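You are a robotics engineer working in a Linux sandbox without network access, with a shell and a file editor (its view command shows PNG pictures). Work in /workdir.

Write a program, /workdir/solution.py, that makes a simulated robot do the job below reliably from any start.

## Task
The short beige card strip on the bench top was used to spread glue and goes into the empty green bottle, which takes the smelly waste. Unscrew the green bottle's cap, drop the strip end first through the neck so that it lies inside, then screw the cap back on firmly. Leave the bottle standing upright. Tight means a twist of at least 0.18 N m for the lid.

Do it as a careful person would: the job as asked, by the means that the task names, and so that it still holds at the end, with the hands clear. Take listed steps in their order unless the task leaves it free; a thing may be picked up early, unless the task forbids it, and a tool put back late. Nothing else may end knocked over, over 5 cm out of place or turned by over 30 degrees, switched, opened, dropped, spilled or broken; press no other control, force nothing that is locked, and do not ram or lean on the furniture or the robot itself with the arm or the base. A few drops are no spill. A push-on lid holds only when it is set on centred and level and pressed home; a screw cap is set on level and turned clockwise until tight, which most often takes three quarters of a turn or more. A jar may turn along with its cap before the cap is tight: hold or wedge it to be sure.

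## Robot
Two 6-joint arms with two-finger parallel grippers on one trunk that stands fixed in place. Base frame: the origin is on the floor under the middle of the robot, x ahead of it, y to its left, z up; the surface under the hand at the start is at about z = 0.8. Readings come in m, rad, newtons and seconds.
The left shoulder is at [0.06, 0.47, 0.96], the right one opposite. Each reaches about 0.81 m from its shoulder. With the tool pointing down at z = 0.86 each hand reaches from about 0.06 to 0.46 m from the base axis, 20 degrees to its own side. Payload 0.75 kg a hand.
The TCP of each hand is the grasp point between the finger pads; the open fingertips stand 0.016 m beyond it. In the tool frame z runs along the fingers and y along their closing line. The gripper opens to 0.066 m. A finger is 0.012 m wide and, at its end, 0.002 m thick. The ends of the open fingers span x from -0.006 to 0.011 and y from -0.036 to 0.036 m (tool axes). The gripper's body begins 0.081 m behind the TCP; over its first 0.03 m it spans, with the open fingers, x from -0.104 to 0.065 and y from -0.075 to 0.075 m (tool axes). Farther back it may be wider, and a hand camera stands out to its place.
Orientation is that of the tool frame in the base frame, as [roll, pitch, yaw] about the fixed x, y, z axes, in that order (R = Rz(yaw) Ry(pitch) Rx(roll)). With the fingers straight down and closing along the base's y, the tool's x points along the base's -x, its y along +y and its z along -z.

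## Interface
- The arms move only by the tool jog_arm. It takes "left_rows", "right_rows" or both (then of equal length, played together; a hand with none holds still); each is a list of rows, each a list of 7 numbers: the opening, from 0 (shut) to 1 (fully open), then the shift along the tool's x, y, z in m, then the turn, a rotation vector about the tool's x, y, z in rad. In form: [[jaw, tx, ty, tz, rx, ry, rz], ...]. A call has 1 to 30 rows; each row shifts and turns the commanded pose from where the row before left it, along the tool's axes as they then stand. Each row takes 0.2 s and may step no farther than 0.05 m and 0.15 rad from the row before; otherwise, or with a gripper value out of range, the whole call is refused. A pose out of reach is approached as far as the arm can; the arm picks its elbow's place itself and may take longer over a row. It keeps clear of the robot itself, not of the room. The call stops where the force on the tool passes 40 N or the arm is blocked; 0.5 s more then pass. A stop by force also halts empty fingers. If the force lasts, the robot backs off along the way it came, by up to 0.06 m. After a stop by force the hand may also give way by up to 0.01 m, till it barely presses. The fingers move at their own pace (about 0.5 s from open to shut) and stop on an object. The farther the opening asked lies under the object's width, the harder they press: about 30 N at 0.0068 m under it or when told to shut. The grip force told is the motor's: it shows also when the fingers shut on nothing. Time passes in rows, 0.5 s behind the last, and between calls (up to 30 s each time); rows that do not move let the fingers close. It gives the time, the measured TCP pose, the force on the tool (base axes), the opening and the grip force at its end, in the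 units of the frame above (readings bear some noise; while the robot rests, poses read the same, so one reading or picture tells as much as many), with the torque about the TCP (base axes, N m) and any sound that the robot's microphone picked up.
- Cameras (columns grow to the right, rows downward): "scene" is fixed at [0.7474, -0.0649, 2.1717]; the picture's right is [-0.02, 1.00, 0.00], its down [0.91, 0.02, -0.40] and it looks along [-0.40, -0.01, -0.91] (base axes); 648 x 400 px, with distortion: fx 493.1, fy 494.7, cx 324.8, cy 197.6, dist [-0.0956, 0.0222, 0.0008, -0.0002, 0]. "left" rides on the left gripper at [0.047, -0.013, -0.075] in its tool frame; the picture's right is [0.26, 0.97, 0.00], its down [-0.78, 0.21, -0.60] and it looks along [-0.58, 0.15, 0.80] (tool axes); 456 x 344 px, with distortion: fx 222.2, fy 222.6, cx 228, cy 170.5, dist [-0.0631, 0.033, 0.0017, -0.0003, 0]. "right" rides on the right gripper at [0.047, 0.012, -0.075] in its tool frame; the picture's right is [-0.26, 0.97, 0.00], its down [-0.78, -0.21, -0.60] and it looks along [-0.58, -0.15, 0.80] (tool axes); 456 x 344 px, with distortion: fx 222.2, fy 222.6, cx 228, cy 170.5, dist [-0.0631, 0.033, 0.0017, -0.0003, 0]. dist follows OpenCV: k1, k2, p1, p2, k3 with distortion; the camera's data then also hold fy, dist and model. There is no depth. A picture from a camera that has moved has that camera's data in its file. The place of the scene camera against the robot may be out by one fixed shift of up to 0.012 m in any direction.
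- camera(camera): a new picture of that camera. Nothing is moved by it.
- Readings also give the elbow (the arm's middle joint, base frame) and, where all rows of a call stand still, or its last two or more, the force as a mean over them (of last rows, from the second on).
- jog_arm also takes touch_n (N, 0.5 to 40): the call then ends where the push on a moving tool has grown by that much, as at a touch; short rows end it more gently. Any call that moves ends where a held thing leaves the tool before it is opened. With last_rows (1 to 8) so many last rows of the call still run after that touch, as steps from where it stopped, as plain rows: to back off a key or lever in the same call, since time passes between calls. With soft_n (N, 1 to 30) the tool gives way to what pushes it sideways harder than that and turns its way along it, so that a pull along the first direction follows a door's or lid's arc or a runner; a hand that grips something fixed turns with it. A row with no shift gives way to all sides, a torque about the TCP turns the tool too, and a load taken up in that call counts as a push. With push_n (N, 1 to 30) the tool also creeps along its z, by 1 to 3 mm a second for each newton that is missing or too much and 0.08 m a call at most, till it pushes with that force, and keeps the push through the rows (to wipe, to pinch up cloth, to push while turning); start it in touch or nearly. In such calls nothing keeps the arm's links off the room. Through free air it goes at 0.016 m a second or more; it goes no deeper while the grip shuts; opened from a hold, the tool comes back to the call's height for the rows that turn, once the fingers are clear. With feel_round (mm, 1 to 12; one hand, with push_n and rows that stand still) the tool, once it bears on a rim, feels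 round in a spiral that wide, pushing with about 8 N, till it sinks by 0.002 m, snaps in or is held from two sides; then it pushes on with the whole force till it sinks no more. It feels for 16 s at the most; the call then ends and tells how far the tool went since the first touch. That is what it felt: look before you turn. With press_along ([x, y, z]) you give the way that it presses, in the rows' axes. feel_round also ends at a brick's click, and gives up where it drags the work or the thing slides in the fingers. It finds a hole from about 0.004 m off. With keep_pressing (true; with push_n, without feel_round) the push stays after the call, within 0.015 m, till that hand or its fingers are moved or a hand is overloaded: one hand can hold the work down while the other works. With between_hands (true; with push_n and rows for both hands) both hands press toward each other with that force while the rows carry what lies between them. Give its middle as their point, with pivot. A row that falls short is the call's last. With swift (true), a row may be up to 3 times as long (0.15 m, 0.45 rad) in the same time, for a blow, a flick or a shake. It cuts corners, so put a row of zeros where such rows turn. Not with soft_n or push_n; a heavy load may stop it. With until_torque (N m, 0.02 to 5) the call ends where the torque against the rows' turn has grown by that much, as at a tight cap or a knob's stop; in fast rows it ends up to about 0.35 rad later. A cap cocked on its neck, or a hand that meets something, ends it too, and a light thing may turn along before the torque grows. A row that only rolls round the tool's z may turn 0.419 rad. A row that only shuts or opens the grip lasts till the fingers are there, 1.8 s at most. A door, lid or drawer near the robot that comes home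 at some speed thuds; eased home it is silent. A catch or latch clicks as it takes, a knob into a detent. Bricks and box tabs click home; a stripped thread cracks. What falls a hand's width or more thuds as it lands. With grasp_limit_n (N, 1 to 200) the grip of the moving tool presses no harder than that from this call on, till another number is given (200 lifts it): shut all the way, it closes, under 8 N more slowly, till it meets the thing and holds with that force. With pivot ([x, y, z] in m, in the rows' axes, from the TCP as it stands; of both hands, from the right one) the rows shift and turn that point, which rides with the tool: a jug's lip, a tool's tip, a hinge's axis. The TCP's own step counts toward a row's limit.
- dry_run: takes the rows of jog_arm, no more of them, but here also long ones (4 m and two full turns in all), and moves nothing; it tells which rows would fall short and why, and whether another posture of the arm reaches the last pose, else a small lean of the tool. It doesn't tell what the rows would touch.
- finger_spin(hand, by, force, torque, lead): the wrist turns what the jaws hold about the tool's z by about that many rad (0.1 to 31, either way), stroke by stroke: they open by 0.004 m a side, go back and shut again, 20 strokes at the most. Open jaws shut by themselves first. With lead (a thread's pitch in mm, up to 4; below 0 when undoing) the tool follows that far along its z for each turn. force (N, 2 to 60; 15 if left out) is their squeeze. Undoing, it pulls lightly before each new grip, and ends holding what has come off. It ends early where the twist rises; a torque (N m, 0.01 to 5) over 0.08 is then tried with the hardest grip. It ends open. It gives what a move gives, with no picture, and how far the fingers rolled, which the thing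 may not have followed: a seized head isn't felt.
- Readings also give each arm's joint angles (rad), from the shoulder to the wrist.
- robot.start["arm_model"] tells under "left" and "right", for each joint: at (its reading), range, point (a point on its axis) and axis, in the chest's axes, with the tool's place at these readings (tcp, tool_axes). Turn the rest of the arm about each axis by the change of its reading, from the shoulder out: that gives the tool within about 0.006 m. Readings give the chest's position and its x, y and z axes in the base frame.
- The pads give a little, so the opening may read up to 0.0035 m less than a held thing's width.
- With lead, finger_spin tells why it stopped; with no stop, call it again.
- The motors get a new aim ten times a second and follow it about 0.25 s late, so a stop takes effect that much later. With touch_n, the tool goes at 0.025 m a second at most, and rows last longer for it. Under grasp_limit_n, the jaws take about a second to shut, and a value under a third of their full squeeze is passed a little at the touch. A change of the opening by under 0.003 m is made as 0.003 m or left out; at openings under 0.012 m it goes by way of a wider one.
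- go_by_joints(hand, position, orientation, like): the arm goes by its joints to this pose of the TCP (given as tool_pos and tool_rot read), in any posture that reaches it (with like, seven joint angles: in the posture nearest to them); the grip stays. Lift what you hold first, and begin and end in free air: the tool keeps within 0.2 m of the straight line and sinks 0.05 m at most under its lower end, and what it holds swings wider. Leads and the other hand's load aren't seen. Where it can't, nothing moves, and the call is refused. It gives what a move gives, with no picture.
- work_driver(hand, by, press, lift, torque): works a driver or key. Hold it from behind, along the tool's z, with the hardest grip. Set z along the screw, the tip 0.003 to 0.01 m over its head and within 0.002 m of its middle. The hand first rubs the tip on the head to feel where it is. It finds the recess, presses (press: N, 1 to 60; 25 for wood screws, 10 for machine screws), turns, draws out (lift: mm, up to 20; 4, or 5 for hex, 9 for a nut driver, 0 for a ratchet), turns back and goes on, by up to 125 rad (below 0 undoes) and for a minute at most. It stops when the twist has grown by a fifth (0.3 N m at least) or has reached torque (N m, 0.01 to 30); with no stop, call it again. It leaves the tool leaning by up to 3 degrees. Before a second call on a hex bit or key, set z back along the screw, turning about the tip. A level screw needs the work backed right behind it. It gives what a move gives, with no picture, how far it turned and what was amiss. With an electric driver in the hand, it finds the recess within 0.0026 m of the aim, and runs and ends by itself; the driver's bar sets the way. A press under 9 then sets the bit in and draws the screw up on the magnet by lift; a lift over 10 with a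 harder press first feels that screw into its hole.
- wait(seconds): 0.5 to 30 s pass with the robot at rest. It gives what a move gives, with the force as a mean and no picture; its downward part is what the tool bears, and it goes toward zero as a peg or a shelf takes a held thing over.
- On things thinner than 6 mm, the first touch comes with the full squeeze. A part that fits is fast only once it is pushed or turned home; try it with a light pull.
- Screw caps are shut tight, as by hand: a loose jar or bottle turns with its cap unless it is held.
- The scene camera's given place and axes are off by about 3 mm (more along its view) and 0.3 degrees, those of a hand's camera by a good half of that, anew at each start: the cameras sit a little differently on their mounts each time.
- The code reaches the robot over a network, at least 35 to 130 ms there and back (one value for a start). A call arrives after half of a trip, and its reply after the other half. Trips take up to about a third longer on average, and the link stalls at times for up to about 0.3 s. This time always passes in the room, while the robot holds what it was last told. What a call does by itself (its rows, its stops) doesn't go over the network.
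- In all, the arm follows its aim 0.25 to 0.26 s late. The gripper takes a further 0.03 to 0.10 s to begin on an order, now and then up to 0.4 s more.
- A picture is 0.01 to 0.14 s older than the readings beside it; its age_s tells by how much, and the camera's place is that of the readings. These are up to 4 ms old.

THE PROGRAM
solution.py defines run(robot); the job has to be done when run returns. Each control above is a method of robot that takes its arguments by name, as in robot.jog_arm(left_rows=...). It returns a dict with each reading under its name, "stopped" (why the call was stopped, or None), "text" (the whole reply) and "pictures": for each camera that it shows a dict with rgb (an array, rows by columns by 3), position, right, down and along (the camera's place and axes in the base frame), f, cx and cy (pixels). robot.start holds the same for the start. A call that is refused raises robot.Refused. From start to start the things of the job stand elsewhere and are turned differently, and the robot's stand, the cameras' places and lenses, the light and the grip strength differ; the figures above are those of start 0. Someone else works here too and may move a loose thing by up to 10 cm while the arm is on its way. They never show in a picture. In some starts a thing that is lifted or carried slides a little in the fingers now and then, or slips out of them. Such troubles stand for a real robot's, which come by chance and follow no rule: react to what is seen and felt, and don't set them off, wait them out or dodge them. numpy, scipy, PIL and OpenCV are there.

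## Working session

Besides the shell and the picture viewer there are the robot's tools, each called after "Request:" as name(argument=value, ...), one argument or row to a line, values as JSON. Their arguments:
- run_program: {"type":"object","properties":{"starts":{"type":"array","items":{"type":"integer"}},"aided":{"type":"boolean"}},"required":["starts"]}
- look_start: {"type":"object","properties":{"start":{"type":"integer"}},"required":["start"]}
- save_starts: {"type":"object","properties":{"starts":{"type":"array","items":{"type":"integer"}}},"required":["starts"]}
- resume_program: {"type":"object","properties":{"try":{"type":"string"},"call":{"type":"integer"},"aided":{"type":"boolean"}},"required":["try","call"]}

Start 0 reads:
time: 0.0
left_tool_pos: [0.2955, 0.2974, 1.2149]
left_tool_rot: [3.136, -0.005, 3.141]
left_wrist_force: [1.2, -0.8, 0.0]
left_torque: [0.02, 0.04, -0.01]
left_finger_gap: 0.0659
left_gripper_force: 0.1
left_joint angles: [0.634, -0.086, 0.0, 1.129, 0.0, 2.105, 0.634]
left_elbow: [0.087, 0.45, 1.2639]
right_tool_pos: [0.3009, -0.4702, 1.1585]
right_tool_rot: [-3.14, -0.005, -3.14]
right_wrist_force: [0.1, 0.1, 0.5]
right_torque: [0.04, 0.03, 0.02]
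right_finger_gap: 0.0659
right_gripper_force: 0.0
right_joint angles: [0.0, -0.335, 0.0, 1.583, -0.002, 1.899, -0.003]
right_elbow: [0.017, -0.4699, 1.2631]
chest position: [0.0001, 0.0001, 0.9601]
chest axes: [[1.0, 0.0, 0.0], [0.0, 1.0, 0.0], [0.0, 0.0, 1.0]]
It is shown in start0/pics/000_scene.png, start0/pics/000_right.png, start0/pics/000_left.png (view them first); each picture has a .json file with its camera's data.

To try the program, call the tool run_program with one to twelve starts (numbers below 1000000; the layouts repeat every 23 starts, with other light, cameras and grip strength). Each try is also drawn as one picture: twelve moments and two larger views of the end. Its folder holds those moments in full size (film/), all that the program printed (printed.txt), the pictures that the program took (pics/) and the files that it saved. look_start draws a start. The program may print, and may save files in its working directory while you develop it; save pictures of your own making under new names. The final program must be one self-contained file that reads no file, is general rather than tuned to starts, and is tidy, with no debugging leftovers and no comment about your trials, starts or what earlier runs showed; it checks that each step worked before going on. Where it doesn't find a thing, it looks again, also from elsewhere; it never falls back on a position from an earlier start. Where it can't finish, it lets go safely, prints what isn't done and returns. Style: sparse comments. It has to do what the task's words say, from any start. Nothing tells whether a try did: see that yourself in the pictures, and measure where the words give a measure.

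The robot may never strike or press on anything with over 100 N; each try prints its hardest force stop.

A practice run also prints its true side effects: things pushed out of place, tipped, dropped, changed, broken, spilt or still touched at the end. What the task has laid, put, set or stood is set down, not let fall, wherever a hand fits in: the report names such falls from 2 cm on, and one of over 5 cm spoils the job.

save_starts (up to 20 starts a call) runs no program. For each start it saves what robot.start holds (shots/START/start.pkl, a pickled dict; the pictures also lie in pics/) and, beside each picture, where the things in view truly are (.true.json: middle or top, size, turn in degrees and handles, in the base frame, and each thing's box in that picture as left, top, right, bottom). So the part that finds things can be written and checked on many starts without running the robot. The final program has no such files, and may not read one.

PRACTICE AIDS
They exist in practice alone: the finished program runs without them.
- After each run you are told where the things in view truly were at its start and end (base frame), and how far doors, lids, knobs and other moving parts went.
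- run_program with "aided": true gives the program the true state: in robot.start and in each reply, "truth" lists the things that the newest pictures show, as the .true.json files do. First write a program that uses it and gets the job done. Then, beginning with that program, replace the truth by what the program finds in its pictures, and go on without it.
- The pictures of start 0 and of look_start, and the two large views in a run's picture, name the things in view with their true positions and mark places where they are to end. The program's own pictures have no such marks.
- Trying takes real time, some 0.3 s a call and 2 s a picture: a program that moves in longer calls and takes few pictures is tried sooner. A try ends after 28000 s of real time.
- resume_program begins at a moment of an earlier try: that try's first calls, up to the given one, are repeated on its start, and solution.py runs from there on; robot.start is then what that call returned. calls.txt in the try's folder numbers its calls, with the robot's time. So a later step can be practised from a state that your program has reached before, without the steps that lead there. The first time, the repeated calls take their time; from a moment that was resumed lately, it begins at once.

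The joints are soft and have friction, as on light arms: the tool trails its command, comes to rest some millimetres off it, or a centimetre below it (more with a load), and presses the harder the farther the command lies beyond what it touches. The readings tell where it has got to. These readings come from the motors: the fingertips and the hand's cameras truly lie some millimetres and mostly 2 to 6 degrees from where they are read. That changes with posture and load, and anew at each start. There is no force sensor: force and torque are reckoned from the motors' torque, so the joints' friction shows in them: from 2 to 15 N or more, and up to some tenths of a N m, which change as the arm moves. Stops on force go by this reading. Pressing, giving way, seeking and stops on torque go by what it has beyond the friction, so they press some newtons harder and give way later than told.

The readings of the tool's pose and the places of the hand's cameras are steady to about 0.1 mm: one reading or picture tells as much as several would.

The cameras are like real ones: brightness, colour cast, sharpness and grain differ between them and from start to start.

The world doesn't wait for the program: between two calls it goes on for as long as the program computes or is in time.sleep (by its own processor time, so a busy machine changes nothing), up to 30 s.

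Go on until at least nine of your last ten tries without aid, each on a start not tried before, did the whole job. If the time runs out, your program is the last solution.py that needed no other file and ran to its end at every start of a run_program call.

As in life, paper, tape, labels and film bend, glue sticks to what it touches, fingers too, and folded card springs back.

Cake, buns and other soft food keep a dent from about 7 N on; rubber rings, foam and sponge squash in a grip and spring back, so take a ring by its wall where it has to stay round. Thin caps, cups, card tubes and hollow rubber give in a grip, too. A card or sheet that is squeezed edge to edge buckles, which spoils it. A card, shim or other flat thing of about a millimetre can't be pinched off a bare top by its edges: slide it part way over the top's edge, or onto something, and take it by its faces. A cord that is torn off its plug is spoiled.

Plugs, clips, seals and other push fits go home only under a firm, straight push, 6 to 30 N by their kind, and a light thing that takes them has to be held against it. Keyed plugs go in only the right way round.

```bash
cd /workdir; ls -laR . | head -50; cat start0/pics/*.json; nproc; python3 -V; pip list 2>/dev/null | head -50
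```

```text
.:
total 16
drwxr-xr-x  4 agent agent 4096 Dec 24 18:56 .
drwxr-xr-x 22 root  root  4096 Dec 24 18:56 ..
drwxr-xr-x  2 agent agent 4096 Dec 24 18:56 pics
drwxr-xr-x  3 agent agent 4096 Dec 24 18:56 start0

./pics:
total 8
drwxr-xr-x 2 agent agent 4096 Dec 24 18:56 .
drwxr-xr-x 4 agent agent 4096 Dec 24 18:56 ..

./start0:
total 12
drwxr-xr-x 3 agent agent 4096 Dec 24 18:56 .
drwxr-xr-x 4 agent agent 4096 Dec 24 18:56 ..
drwxr-xr-x 2 agent agent 4096 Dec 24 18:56 pics

./start0/pics:
total 820
drwxr-xr-x 2 agent agent   4096 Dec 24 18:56 .
drwxr-xr-x 3 agent agent   4096 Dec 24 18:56 ..
-rw-r--r-- 1 agent agent    276 Jan  1  1970 000_left.json
-rw-r--r-- 1 agent agent 226608 Jan  1  1970 000_left.png
-rw-r--r-- 1 agent agent    277 Jan  1  1970 000_right.json
-rw-r--r-- 1 agent agent 204155 Jan  1  1970 000_right.png
-rw-r--r-- 1 agent agent    276 Jan  1  1970 000_scene.json
-rw-r--r-- 1 agent agent 382515 Jan  1  1970 000_scene.png
{"position": [0.2486, 0.2842, 1.2903], "right": [-0.2568, 0.9664, 0.0059], "down": [0.7785, 0.2033, 0.5938], "along": [0.5727, 0.1571, -0.8046], "f": 222.2, "cx": 228.0, "cy": 170.5, "fy": 222.6, "dist": [-0.0631, 0.033, 0.0017, -0.0003, 0], "model": "radial", "age_s": 0.046}{"position": [0.2541, -0.4583, 1.2346], "right": [0.2535, 0.9674, -0.003], "down": [0.779, -0.2023, 0.5935], "along": [0.5734, -0.1527, -0.8049], "f": 222.2, "cx": 228.0, "cy": 170.5, "fy": 222.6, "dist": [-0.0631, 0.033, 0.0017, -0.0003, 0], "model": "radial", "age_s": 0.043}{"position": [0.7474, -0.0649, 2.1717], "right": [-0.0247, 0.9997, 0.0], "down": [0.9145, 0.0226, -0.4041], "along": [-0.4039, -0.01, -0.9147], "f": 493.1, "cx": 324.8, "cy": 197.6, "fy": 494.7, "dist": [-0.0956, 0.0222, 0.0008, -0.0002, 0], "model": "radial", "age_s": 0.093}2
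Python 3.13.15
```

View /workdir/start0/pics/000_scene.png

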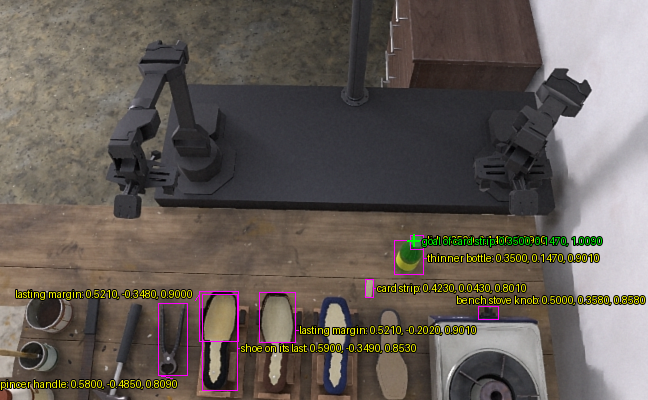

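View /workdir/start0/pics/000_right.png

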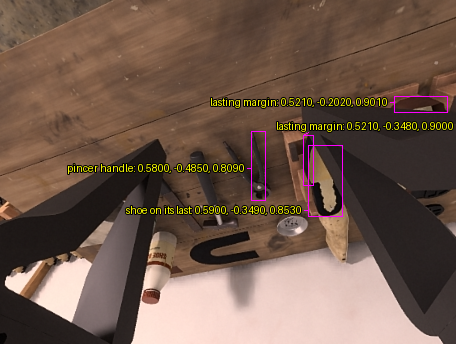

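View /workdir/start0/pics/000_left.png

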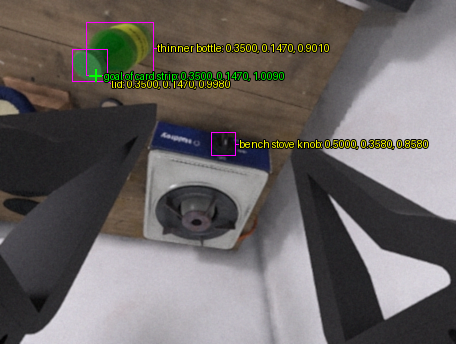

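Request:
save_starts(
  starts=[0,1,2,3,4,5,6,7,8,9,10,11,12,13,14,15,16,17,18,19],
)

```text
shots/0: start.pkl, pics/000_scene.true.json, pics/000_right.true.json, pics/000_left.true.json
shots/1: start.pkl, pics/000_scene.true.json, pics/000_right.true.json, pics/000_left.true.json
shots/2: start.pkl, pics/000_scene.true.json, pics/000_right.true.json, pics/000_left.true.json
shots/3: start.pkl, pics/000_scene.true.json, pics/000_right.true.json, pics/000_left.true.json
shots/4: start.pkl, pics/000_scene.true.json, pics/000_right.true.json, pics/000_left.true.json
shots/5: start.pkl, pics/000_scene.true.json, pics/000_right.true.json, pics/000_left.true.json
shots/6: start.pkl, pics/000_scene.true.json, pics/000_right.true.json, pics/000_left.true.json
shots/7: start.pkl, pics/000_scene.true.json, pics/000_right.true.json, pics/000_left.true.json
shots/8: start.pkl, pics/000_scene.true.json, pics/000_right.true.json, pics/000_left.true.json
shots/9: start.pkl, pics/000_scene.true.json, pics/000_right.true.json, pics/000_left.true.json
shots/10: start.pkl, pics/000_scene.true.json, pics/000_right.true.json, pics/000_left.true.json
shots/11: start.pkl, pics/000_scene.true.json, pics/000_right.true.json, pics/000_left.true.json
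shots/12: start.pkl, pics/000_scene.true.json, pics/000_right.true.json, pics/000_left.true.json
shots/13: start.pkl, pics/000_scene.true.json, pics/000_right.true.json, pics/000_left.true.json
shots/14: start.pkl, pics/000_scene.true.json, pics/000_right.true.json, pics/000_left.true.json
shots/15: start.pkl, pics/000_scene.true.json, pics/000_right.true.json, pics/000_left.true.json
shots/16: start.pkl, pics/000_scene.true.json, pics/000_right.true.json, pics/000_left.true.json
shots/17: start.pkl, pics/000_scene.true.json, pics/000_right.true.json, pics/000_left.true.json
shots/18: start.pkl, pics/000_scene.true.json, pics/000_right.true.json, pics/000_left.true.json
shots/19: start.pkl, pics/000_scene.true.json, pics/000_right.true.json, pics/000_left.true.json
```

```bash
cd /workdir; ls -R shots | head -40; ls pics | head; python3 -c "import cv2, scipy, numpy; print(cv2.__version__, scipy.__version__, numpy.__version__)"; python3 -c "import matplotlib"
```

```text
shots:
0
1
10
11
12
13
14
15
16
17
18
19
2
3
4
5
6
7
8
9

shots/0:
pics
start.pkl

shots/0/pics:
000_left.json
000_left.png
000_left.true.json
000_right.json
000_right.png
000_right.true.json
000_scene.json
000_scene.png
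000_scene.true.json

shots/1:
pics
start.pkl
4.12.0 1.16.1 2.3.5Traceback (most recent call last):
  File "<string>", line 1, in <module>
    import matplotlib
ModuleNotFoundError: No module named 'matplotlib'
```

Request:
save_starts(
  starts=[20,21,22,23,24,25,26,27,28,29,30,31,32,33,34,35,36,37,38,39],
)

```text
shots/20: start.pkl, pics/000_scene.true.json, pics/000_right.true.json, pics/000_left.true.json
shots/21: start.pkl, pics/000_scene.true.json, pics/000_right.true.json, pics/000_left.true.json
shots/22: start.pkl, pics/000_scene.true.json, pics/000_right.true.json, pics/000_left.true.json
shots/23: start.pkl, pics/000_scene.true.json, pics/000_right.true.json, pics/000_left.true.json
shots/24: start.pkl, pics/000_scene.true.json, pics/000_right.true.json, pics/000_left.true.json
shots/25: start.pkl, pics/000_scene.true.json, pics/000_right.true.json, pics/000_left.true.json
shots/26: start.pkl, pics/000_scene.true.json, pics/000_right.true.json, pics/000_left.true.json
shots/27: start.pkl, pics/000_scene.true.json, pics/000_right.true.json, pics/000_left.true.json
shots/28: start.pkl, pics/000_scene.true.json, pics/000_right.true.json, pics/000_left.true.json
shots/29: start.pkl, pics/000_scene.true.json, pics/000_right.true.json, pics/000_left.true.json
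shots/30: start.pkl, pics/000_scene.true.json, pics/000_right.true.json, pics/000_left.true.json
shots/31: start.pkl, pics/000_scene.true.json, pics/000_right.true.json, pics/000_left.true.json
shots/32: start.pkl, pics/000_scene.true.json, pics/000_right.true.json, pics/000_left.true.json
shots/33: start.pkl, pics/000_scene.true.json, pics/000_right.true.json, pics/000_left.true.json
shots/34: start.pkl, pics/000_scene.true.json, pics/000_right.true.json, pics/000_left.true.json
shots/35: start.pkl, pics/000_scene.true.json, pics/000_right.true.json, pics/000_left.true.json
shots/36: start.pkl, pics/000_scene.true.json, pics/000_right.true.json, pics/000_left.true.json
shots/37: start.pkl, pics/000_scene.true.json, pics/000_right.true.json, pics/000_left.true.json
shots/38: start.pkl, pics/000_scene.true.json, pics/000_right.true.json, pics/000_left.true.json
shots/39: start.pkl, pics/000_scene.true.json, pics/000_right.true.json, pics/000_left.true.json
```

```bash
cd /workdir; cat shots/0/pics/000_scene.true.json; echo; python3 -c "
import pickle,pprint
s=pickle.load(open('shots/0/start.pkl','rb'))
for k,v in s.items():
    if k=='pictures':
        for c,p in v.items(): print(c,{a:(b if a!='rgb' else b.shape) for a,b in p.items()})
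    else: pprint.pprint((k,v),width=200)
"
```

```text
{"time_s": 0.0, "things": [{"name": "thinner bottle", "centre": [0.35, 0.147, 0.901], "size": [0.06, 0.06, 0.203], "yaw": -172.0, "tilt": 0, "foot_top_z": [0.8, 1.003], "box": [394, 240, 423, 274]}, {"name": "card strip", "centre": [0.423, 0.043, 0.801], "size": [0.05, 0.018, 0.002], "yaw": 174.0, "tilt": 0, "foot_top_z": [0.8, 0.802], "box": [365, 279, 373, 297]}, {"name": "lid", "centre": [0.35, 0.147, 0.998], "size": [0.033, 0.033, 0.016], "yaw": -173.0, "tilt": 0, "foot_top_z": [0.99, 1.006], "box": [410, 235, 423, 249]}, {"name": "lasting margin", "centre": [0.521, -0.348, 0.9], "corners": [[0.59, -0.388, 0.898], [0.59, -0.319, 0.898], [0.472, -0.319, 0.894], [0.472, -0.372, 0.914]], "top_z": 0.917, "own_corners": [[0.59, -0.32, 0.887], [0.472, -0.319, 0.914], [0.472, -0.372, 0.914], [0.59, -0.387, 0.887]], "lies_open": 0.44, "box": [199, 291, 238, 341]}, {"name": "bench stove knob", "centre": [0.5, 0.358, 0.858], "handles": [[0.491, 0.358, 0.861]], "moves": "turns", "axis": [-0.96, 0.0, 0.29], "pivot": [0.509, 0.358, 0.855], "now": 0.0, "shut_open": [0.0, 150.0], "box": [478, 306, 498, 319]}, {"name": "lasting margin", "centre": [0.521, -0.202, 0.901], "corners": [[0.59, -0.231, 0.898], [0.59, -0.162, 0.898], [0.472, -0.178, 0.915], [0.472, -0.231, 0.895]], "top_z": 0.917, "own_corners": [[0.59, -0.163, 0.887], [0.472, -0.178, 0.915], [0.472, -0.231, 0.916], [0.59, -0.23, 0.887]], "lies_open": 0.49, "box": [259, 292, 295, 342]}, {"name": "shoe on its last", "centre": [0.59, -0.349, 0.853], "size": [0.237, 0.083, 0.082], "yaw": 180.0, "tilt": 0, "foot_top_z": [0.812, 0.895], "box": [202, 294, 237, 390]}, {"name": "pincer handle", "centre": [0.58, -0.485, 0.809], "handles": [[0.535, -0.476, 0.808]], "moves": "turns",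 "axis": [0.03, 0.0, -1.0], "pivot": [0.635, -0.495, 0.799], "now": 10.0, "shut_open": [0.0, 42.0], "box": [158, 303, 187, 375]}]}
('stopped', None)
('text',
 'time: 0.0\n'
 'left_tool_pos: [0.2955, 0.2974, 1.2149]\n'
 'left_tool_rot: [3.136, -0.005, 3.141]\n'
 'left_wrist_force: [1.2, -0.8, 0.0]\n'
 'left_torque: [0.02, 0.04, -0.01]\n'
 'left_finger_gap: 0.0659\n'
 'left_gripper_force: 0.1\n'
 'left_joint angles: [0.634, -0.086, 0.0, 1.129, 0.0, 2.105, 0.634]\n'
 'left_elbow: [0.087, 0.45, 1.2639]\n'
 'right_tool_pos: [0.3009, -0.4702, 1.1585]\n'
 'right_tool_rot: [-3.14, -0.005, -3.14]\n'
 'right_wrist_force: [0.1, 0.1, 0.5]\n'
 'right_torque: [0.04, 0.03, 0.02]\n'
 'right_finger_gap: 0.0659\n'
 'right_gripper_force: 0.0\n'
 'right_joint angles: [0.0, -0.335, 0.0, 1.583, -0.002, 1.899, -0.003]\n'
 'right_elbow: [0.017, -0.4699, 1.2631]\n'
 'chest position: [0.0001, 0.0001, 0.9601]\n'
 'chest axes: [[1.0, 0.0, 0.0], [0.0, 1.0, 0.0], [0.0, 0.0, 1.0]]')
('time', 0.0)
('left_tool_pos', [0.2955, 0.2974, 1.2149])
('left_tool_rot', [3.136, -0.005, 3.141])
('left_wrist_force', [1.2, -0.8, 0.0])
('left_torque', [0.02, 0.04, -0.01])
('left_finger_gap', 0.0659)
('left_gripper_force', 0.1)
('left_joint angles', [0.634, -0.086, 0.0, 1.129, 0.0, 2.105, 0.634])
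('left_elbow', [0.087, 0.45, 1.2639])
('right_tool_pos', [0.3009, -0.4702, 1.1585])
('right_tool_rot', [-3.14, -0.005, -3.14])
('right_wrist_force', [0.1, 0.1, 0.5])
('right_torque', [0.04, 0.03, 0.02])
('right_finger_gap', 0.0659)
('right_gripper_force', 0.0)
('right_joint angles', [0.0, -0.335, 0.0, 1.583, -0.002, 1.899, -0.003])
('right_elbow', [0.017, -0.4699, 1.2631])
('chest position', [0.0001, 0.0001, 0.9601])
('chest axes', [[1.0, 0.0, 0.0], [0.0, 1.0, 0.0], [0.0, 0.0, 1.0]])
scene {'position': array([ 0.7474, -0.0649,  2.1717]), 'right': array([-0.0247,  0.9997,  0.    ]), 'down': array([ 0.9145,  0.0226, -0.4041]), 'along': array([-0.4039, -0.01  , -0.9147]), 'f': 493.1, 'cx': 324.8, 'cy': 197.6, 'fy': 494.7, 'dist': array([-0.0956,  0.0222,  0.0008, -0.0002,  0.    ]), 'model': 'radial', 'age_s': 0.093, 'rgb': (400, 648, 3)}
right {'position': array([ 0.2541, -0.4583,  1.2346]), 'right': array([ 0.2535,  0.9674, -0.003 ]), 'down': array([ 0.779 , -0.2023,  0.5935]), 'along': array([ 0.5734, -0.1527, -0.8049]), 'f': 222.2, 'cx': 228.0, 'cy': 170.5, 'fy': 222.6, 'dist': array([-0.0631,  0.033 ,  0.0017, -0.0003,  0.    ]), 'model': 'radial', 'age_s': 0.043, 'rgb': (344, 456, 3)}
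left {'position': array([0.2486, 0.2842, 1.2903]), 'right': array([-0.2568,  0.9664,  0.0059]), 'down': array([0.7785, 0.2033, 0.5938]), 'along': array([ 0.5727,  0.1571, -0.8046]), 'f': 222.2, 'cx': 228.0, 'cy': 170.5, 'fy': 222.6, 'dist': array([-0.0631,  0.033 ,  0.0017, -0.0003,  0.    ]), 'model': 'radial', 'age_s': 0.046, 'rgb': (344, 456, 3)}
('arm_model',
 {'left': {'at': [0.63373, -0.08465, 0.0, 1.12975, -0.00087, 2.10434, 0.63268],
           'axis': [[0.0, 0.0, -1.0], [0.5921, 0.8059, 0.0], [0.0, 0.0, 0.0], [0.5921, 0.8059, 0.0], [-0.697, 0.5121, -0.5019], [0.5918, 0.8061, 0.0007], [0.0058, -0.0051, 1.0]],
           'point': [[0.06, 0.47, -0.048], [0.06, 0.47, 0.0], [0.06, 0.47, 0.0], [0.0874, 0.4499, 0.304], [0.2268, 0.3475, 0.4043], [0.2965, 0.2963, 0.4545], [0.2959, 0.2968, 0.3498]],
           'range': [[-3.05433, 3.05433], [-1.81514, 1.22173], [0.0, 0.0], [0.03491, 3.10669], [-3.05433, 3.05433], [-1.8326, 2.19911], [-3.05433, 3.05433]],
           'slides': [False, False, False, False, False, False, False],
           'tcp': [0.2954, 0.2973, 0.2548],
           'tool_axes': [[-1.0, -0.0003, 0.005], [-0.0002, 1.0, 0.0051], [-0.005, 0.0051, -1.0]]},
  'right': {'at': [-0.00017, -0.33598, 0.0, 1.58319, -0.00122, 1.89962, -0.00332],
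            'axis': [[0.0, 0.0, 1.0], [0.0002, 1.0, 0.0], [0.0, 0.0, 0.0], [0.0002, 1.0, 0.0], [0.9481, -0.0002, 0.3179], [0.0006, 1.0, -0.0012], [-0.0053, -0.0012, -1.0]],
            'point': [[0.06, -0.47, -0.0481], [0.06, -0.47, 0.0], [0.06, -0.47, 0.0], [0.0173, -0.47, 0.3029], [0.207, -0.47, 0.3664], [0.3018, -0.4701, 0.3982], [0.3012, -0.4702, 0.2935]],
            'range': [[-3.05433, 3.05433], [-1.81514, 1.22173], [0.0, 0.0], [0.03491, 3.10669], [-3.05433, 3.05433], [-1.8326, 2.19911], [-3.05433, 3.05433]],
            'slides': [False, False, False, False, False, False, False],
            'tcp': [0.3008, -0.4703, 0.1985],
            'tool_axes': [[-1.0, -0.0019, 0.0046], [-0.0019, 1.0, -0.0012], [-0.0046, -0.0012, -1.0]]}})
```

```bash
cd /workdir; python3 -c "
import pickle,json
for i in range(40):
    s=pickle.load(open(f'shots/{i}/start.pkl','rb'))
    t=json.load(open(f'shots/{i}/pics/000_scene.true.json'))
    d={x['name']:x for x in t['things']}
    b=d.get('thinner bottle');c=d.get('card strip');l=d.get('lid')
    print(i,'B',b and (b['centre'],b['size']),'L',l and (l['size'],l['foot_top_z']),'C',c and (c['centre'],c['size'],c['yaw']),s['left_tool_pos'],s['right_tool_pos'],s['chest position'],s['pictures']['scene']['position'])
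"
python3 -c "
import pickle,cv2,numpy as np
for k in range(2):
  ims=[pickle.load(open(f'/workdir/shots/{i}/start.pkl','rb'))['pictures']['scene']['rgb'] for i in range(k*12,k*12+12)]
  m=np.vstack([np.hstack(ims[r*3:r*3+3]) for r in range(4)])
  cv2.imwrite(f'/tmp/m{k}.png',m[...,::-1])
"
```

```text
0 B ([0.35, 0.147, 0.901], [0.06, 0.06, 0.203]) L ([0.033, 0.033, 0.016], [0.99, 1.006]) C ([0.423, 0.043, 0.801], [0.05, 0.018, 0.002], 174.0) [0.2955, 0.2974, 1.2149] [0.3009, -0.4702, 1.1585] [0.0001, 0.0001, 0.9601] [ 0.7474 -0.0649  2.1717]
1 B ([0.467, 0.112, 0.901], [0.06, 0.06, 0.203]) L ([0.033, 0.033, 0.016], [0.99, 1.006]) C ([0.48, -0.053, 0.801], [0.05, 0.018, 0.002], 123.0) [0.2593, 0.1315, 1.1899] [0.3005, -0.4707, 1.1581] [0.0002, 0.0001, 0.96] [ 0.4253 -0.2181  1.8976]
2 B ([0.389, 0.198, 0.901], [0.06, 0.06, 0.203]) L ([0.033, 0.033, 0.016], [0.99, 1.006]) C ([0.425, 0.103, 0.801], [0.05, 0.018, 0.002], 63.0) [0.2668, 0.2335, 1.1909] [0.3005, -0.4704, 1.1586] [-0.0001, -0.0001, 0.96] [ 0.4664 -0.1935  1.9058]
3 B ([0.312, 0.097, 0.901], [0.06, 0.06, 0.203]) L ([0.033, 0.033, 0.016], [0.99, 1.006]) C ([0.301, 0.003, 0.801], [0.05, 0.018, 0.002], -118.0) [0.2743, 0.2246, 1.1912] [0.3003, -0.4702, 1.158] [0.0002, -0.0, 0.96] [-0.038  -0.1739  1.8429]
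4 B ([0.25, 0.159, 0.901], [0.06, 0.06, 0.203]) L ([0.033, 0.033, 0.016], [0.99, 1.006]) C ([0.381, 0.07, 0.801], [0.05, 0.018, 0.002], -86.0) [0.2511, 0.3354, 1.1912] [0.3005, -0.4702, 1.1583] [-0.0, 0.0, 0.9599] [0.0325 0.1843 1.8796]
5 B ([0.388, 0.281, 0.901], [0.06, 0.06, 0.203]) L ([0.033, 0.033, 0.016], [0.99, 1.006]) C ([0.359, 0.108, 0.801], [0.05, 0.018, 0.002], 101.0) [0.3111, 0.4232, 1.1911] [0.3002, -0.4706, 1.1585] [-0.0001, -0.0001, 0.9599] [ 0.2778 -0.3175  1.9204]
6 B ([0.302, 0.038, 0.901], [0.06, 0.06, 0.203]) L ([0.033, 0.033, 0.016], [0.99, 1.006]) C ([0.447, -0.084, 0.801], [0.05, 0.018, 0.002], -80.0) [0.2543, 0.1395, 1.1903] [0.2652, -0.1167, 1.1896] [0.0001, 0.0, 0.9601] [0.3277 0.0237 1.8592]
7 B ([0.363, 0.266, 0.901], [0.06, 0.06, 0.203]) L ([0.033, 0.033, 0.016], [0.99, 1.006]) C ([0.411, -0.094, 0.801], [0.05, 0.018, 0.002], -109.0) [0.3077, 0.2841, 1.1908] [0.3005, -0.4707, 1.1581] [0.0, 0.0001, 0.9599] [ 0.2951 -0.1469  1.9507]
8 B ([0.353, 0.153, 0.901], [0.06, 0.06, 0.203]) L ([0.033, 0.033, 0.016], [0.99, 1.006]) C ([0.47, 0.105, 0.801], [0.05, 0.018, 0.002], 108.0) [0.2895, 0.3028, 1.1909] [0.3009, -0.4698, 1.1582] [-0.0001, 0.0001, 0.96] [ 0.3253 -0.2417  1.8946]
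9 B ([0.403, 0.086, 0.901], [0.06, 0.06, 0.203]) L ([0.033, 0.033, 0.016], [0.99, 1.006]) C ([0.401, 0.004, 0.801], [0.05, 0.018, 0.002], 164.0) [0.288, 0.207, 1.1901] [0.3005, -0.4705, 1.1581] [-0.0001, -0.0001, 0.96] [-0.1219 -0.1157  2.1372]
10 B ([0.361, 0.089, 0.901], [0.06, 0.06, 0.203]) L ([0.033, 0.033, 0.016], [0.99, 1.006]) C ([0.406, -0.13, 0.801], [0.05, 0.018, 0.002], -106.0) [0.296, 0.1952, 1.1899] [0.3007, -0.47, 1.158] [0.0001, -0.0, 0.9601] [ 0.5484 -0.1272  1.8183]
11 B ([0.479, 0.224, 0.901], [0.06, 0.06, 0.203]) L ([0.033, 0.033, 0.016], [0.99, 1.006]) C ([0.432, -0.058, 0.801], [0.05, 0.018, 0.002], 158.0) [0.2741, 0.2249, 1.1901] [0.3007, -0.4697, 1.1584] [0.0, 0.0001, 0.96] [ 0.4444 -0.1628  1.9422]
12 B ([0.416, 0.278, 0.901], [0.06, 0.06, 0.203]) L ([0.033, 0.033, 0.016], [0.99, 1.006]) C ([0.345, -0.037, 0.801], [0.05, 0.018, 0.002], 88.0) [0.3015, 0.2898, 1.1909] [0.3008, -0.47, 1.1585] [-0.0001, 0.0001, 0.96] [ 0.0591 -0.1796  1.9329]
13 B ([0.464, 0.296, 0.901], [0.06, 0.06, 0.203]) L ([0.033, 0.033, 0.016], [0.99, 1.006]) C ([0.472, -0.073, 0.801], [0.05, 0.018, 0.002], -43.0) [0.278, 0.3136, 1.1913] [0.3005, -0.4703, 1.1581] [-0.0001, -0.0001, 0.9602] [0.5529 0.0515 1.9384]
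14 B ([0.464, 0.057, 0.901], [0.06, 0.06, 0.203]) L ([0.033, 0.033, 0.016], [0.99, 1.006]) C ([0.453, -0.122, 0.801], [0.05, 0.018, 0.002], -49.0) [0.2552, 0.1383, 1.1894] [0.3008, -0.4699, 1.1581] [-0.0001, 0.0001, 0.9599] [ 0.5853 -0.2413  1.8325]
15 B ([0.348, 0.21, 0.901], [0.06, 0.06, 0.203]) L ([0.033, 0.033, 0.016], [0.99, 1.006]) C ([0.461, -0.115, 0.801], [0.05, 0.018, 0.002], -105.0) [0.2719, 0.2274, 1.1905] [0.3009, -0.4703, 1.158] [0.0, 0.0001, 0.9599] [ 0.5315 -0.0709  1.8898]
16 B ([0.441, 0.25, 0.901], [0.06, 0.06, 0.203]) L ([0.033, 0.033, 0.016], [0.99, 1.006]) C ([0.366, -0.08, 0.801], [0.05, 0.018, 0.002], -92.0) [0.2925, 0.2996, 1.2123] [0.3004, -0.47, 1.1585] [0.0001, 0.0001, 0.9601] [ 0.596  -0.0635  1.9047]
17 B ([0.402, 0.26, 0.901], [0.06, 0.06, 0.203]) L ([0.033, 0.033, 0.016], [0.99, 1.006]) C ([0.436, 0.084, 0.801], [0.05, 0.018, 0.002], 111.0) [0.3029, 0.3867, 1.1915] [0.3003, -0.4703, 1.1585] [0.0, -0.0002, 0.96] [ 0.7339 -0.0597  2.2286]
18 B ([0.39, 0.116, 0.901], [0.06, 0.06, 0.203]) L ([0.033, 0.033, 0.016], [0.99, 1.006]) C ([0.492, -0.026, 0.801], [0.05, 0.018, 0.002], -97.0) [0.2748, 0.224, 1.1906] [0.3006, -0.4704, 1.1583] [0.0, 0.0, 0.9601] [ 0.1031 -0.0701  1.8467]
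19 B ([0.421, 0.093, 0.901], [0.06, 0.06, 0.203]) L ([0.033, 0.033, 0.016], [0.99, 1.006]) C ([0.378, -0.14, 0.801], [0.05, 0.018, 0.002], 89.0) [0.2599, 0.1296, 1.1899] [0.301, -0.4697, 1.1582] [-0.0001, 0.0001, 0.96] [ 0.2359 -0.0314  1.886 ]
20 B ([0.471, 0.146, 0.901], [0.06, 0.06, 0.203]) L ([0.033, 0.033, 0.016], [0.99, 1.006]) C ([0.502, -0.016, 0.801], [0.05, 0.018, 0.002], -27.0) [0.285, 0.211, 1.2126] [0.3004, -0.4706, 1.1588] [-0.0001, -0.0003, 0.96] [ 0.328  -0.0594  1.8936]
21 B ([0.453, 0.206, 0.901], [0.06, 0.06, 0.203]) L ([0.033, 0.033, 0.016], [0.99, 1.006]) C ([0.459, 0.11, 0.801], [0.05, 0.018, 0.002], 124.0) [0.2672, 0.2332, 1.1905] [0.3004, -0.4697, 1.1585] [0.0002, 0.0, 0.9598] [ 0.5241 -0.1647  1.9187]
22 B ([0.468, 0.12, 0.901], [0.06, 0.06, 0.203]) L ([0.033, 0.033, 0.016], [0.99, 1.006]) C ([0.37, 0.045, 0.801], [0.05, 0.018, 0.002], 90.0) [0.2971, 0.1939, 1.1902] [0.3007, -0.4707, 1.1581] [0.0001, -0.0, 0.9601] [ 0.259  -0.1911  1.9032]
23 B ([0.35, 0.147, 0.901], [0.06, 0.06, 0.203]) L ([0.033, 0.033, 0.016], [0.99, 1.006]) C ([0.423, 0.043, 0.801], [0.05, 0.018, 0.002], 174.0) [0.3119, 0.2799, 1.1914] [0.3009, -0.4704, 1.1584] [0.0, 0.0, 0.9601] [ 0.0353 -0.072   1.8649]
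24 B ([0.467, 0.112, 0.901], [0.06, 0.06, 0.203]) L ([0.033, 0.033, 0.016], [0.99, 1.006]) C ([0.48, -0.053, 0.801], [0.05, 0.018, 0.002], 123.0) [0.2527, 0.143, 1.1902] [0.3004, -0.4707, 1.158] [-0.0, -0.0001, 0.9601] [ 0.2391 -0.1478  1.8933]
25 B ([0.389, 0.198, 0.901], [0.06, 0.06, 0.203]) L ([0.033, 0.033, 0.016], [0.99, 1.006]) C ([0.425, 0.103, 0.801], [0.05, 0.018, 0.002], 63.0) [0.2876, 0.3048, 1.191] [0.3005, -0.4705, 1.1587] [-0.0001, 0.0001, 0.9599] [ 0.3358 -0.297   1.8846]
26 B ([0.312, 0.097, 0.901], [0.06, 0.06, 0.203]) L ([0.033, 0.033, 0.016], [0.99, 1.006]) C ([0.301, 0.003, 0.801], [0.05, 0.018, 0.002], -118.0) [0.3106, 0.2803, 1.1912] [0.3005, -0.4701, 1.1581] [-0.0, -0.0002, 0.9599] [-0.0537 -0.157   1.8732]
27 B ([0.25, 0.159, 0.901], [0.06, 0.06, 0.203]) L ([0.033, 0.033, 0.016], [0.99, 1.006]) C ([0.381, 0.07, 0.801], [0.05, 0.018, 0.002], -86.0) [0.3006, 0.329, 1.191] [0.3004, -0.4706, 1.1583] [-0.0, 0.0, 0.96] [ 0.0127 -0.0246  1.9153]
28 B ([0.388, 0.281, 0.901], [0.06, 0.06, 0.203]) L ([0.033, 0.033, 0.016], [0.99, 1.006]) C ([0.359, 0.108, 0.801], [0.05, 0.018, 0.002], 101.0) [0.2624, 0.3265, 1.1913] [0.3001, -0.4705, 1.1584] [0.0001, 0.0001, 0.96] [ 0.0452 -0.0242  1.9249]
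29 B ([0.302, 0.038, 0.901], [0.06, 0.06, 0.203]) L None C ([0.447, -0.084, 0.801], [0.05, 0.018, 0.002], -80.0) [0.3007, 0.4706, 1.1581] [0.3007, -0.4705, 1.1585] [-0.0001, 0.0, 0.9601] [-0.0687 -0.0978  1.921 ]
30 B ([0.363, 0.266, 0.901], [0.06, 0.06, 0.203]) L ([0.033, 0.033, 0.016], [0.99, 1.006]) C ([0.411, -0.094, 0.801], [0.05, 0.018, 0.002], -109.0) [0.3018, 0.2902, 1.1907] [0.3004, -0.4706, 1.158] [-0.0001, 0.0001, 0.9601] [ 0.1577 -0.1664  1.9408]
31 B ([0.353, 0.153, 0.901], [0.06, 0.06, 0.203]) L ([0.033, 0.033, 0.016], [0.99, 1.006]) C ([0.47, 0.105, 0.801], [0.05, 0.018, 0.002], 108.0) [0.3098, 0.282, 1.1904] [0.3009, -0.47, 1.1584] [0.0001, 0.0, 0.9598] [-0.0218 -0.1005  1.8336]
32 B ([0.403, 0.086, 0.901], [0.06, 0.06, 0.203]) L ([0.033, 0.033, 0.016], [0.99, 1.006]) C ([0.401, 0.004, 0.801], [0.05, 0.018, 0.002], 164.0) [0.2545, 0.1404, 1.1899] [0.3004, -0.4705, 1.158] [-0.0002, 0.0001, 0.9602] [ 0.0693 -0.2746  1.85  ]
33 B ([0.361, 0.089, 0.901], [0.06, 0.06, 0.203]) L ([0.033, 0.033, 0.016], [0.99, 1.006]) C ([0.406, -0.13, 0.801], [0.05, 0.018, 0.002], -106.0) [0.263, 0.1231, 1.1898] [0.3006, -0.47, 1.1579] [0.0001, -0.0001, 0.96] [ 0.0554 -0.3434  1.8437]
34 B ([0.479, 0.224, 0.901], [0.06, 0.06, 0.203]) L ([0.033, 0.033, 0.016], [0.99, 1.006]) C ([0.432, -0.058, 0.801], [0.05, 0.018, 0.002], 158.0) [0.2654, 0.2353, 1.1906] [0.3006, -0.4697, 1.1585] [-0.0, -0.0, 0.9602] [ 0.6033 -0.1986  1.9072]
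35 B ([0.416, 0.278, 0.901], [0.06, 0.06, 0.203]) L ([0.033, 0.033, 0.016], [0.99, 1.006]) C ([0.345, -0.037, 0.801], [0.05, 0.018, 0.002], 88.0) [0.2726, 0.3171, 1.1907] [0.3005, -0.4698, 1.1584] [0.0, -0.0001, 0.9602] [ 0.5675 -0.3088  1.8909]
36 B ([0.464, 0.296, 0.901], [0.06, 0.06, 0.203]) L ([0.033, 0.033, 0.016], [0.99, 1.006]) C ([0.472, -0.073, 0.801], [0.05, 0.018, 0.002], -43.0) [0.2747, 0.3159, 1.1912] [0.3004, -0.4703, 1.1582] [-0.0, -0.0, 0.96] [ 0.7404 -0.2503  2.2444]
37 B ([0.464, 0.057, 0.901], [0.06, 0.06, 0.203]) L ([0.033, 0.033, 0.016], [0.99, 1.006]) C ([0.453, -0.122, 0.801], [0.05, 0.018, 0.002], -49.0) [0.2598, 0.1294, 1.1894] [0.261, -0.127, 1.1897] [0.0, 0.0001, 0.96] [0.5081 0.0208 1.8127]
38 B ([0.348, 0.21, 0.901], [0.06, 0.06, 0.203]) L ([0.033, 0.033, 0.016], [0.99, 1.006]) C ([0.461, -0.115, 0.801], [0.05, 0.018, 0.002], -105.0) [0.2725, 0.2266, 1.1904] [0.3007, -0.4703, 1.1581] [-0.0002, -0.0001, 0.9599] [ 0.4504 -0.1335  1.91  ]
39 B ([0.441, 0.25, 0.901], [0.06, 0.06, 0.203]) L ([0.033, 0.033, 0.016], [0.99, 1.006]) C ([0.366, -0.08, 0.801], [0.05, 0.018, 0.002], -92.0) [0.2883, 0.3035, 1.1912] [0.3004, -0.47, 1.1584] [0.0, -0.0001, 0.96] [ 0.7118 -0.0285  2.2326]
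```

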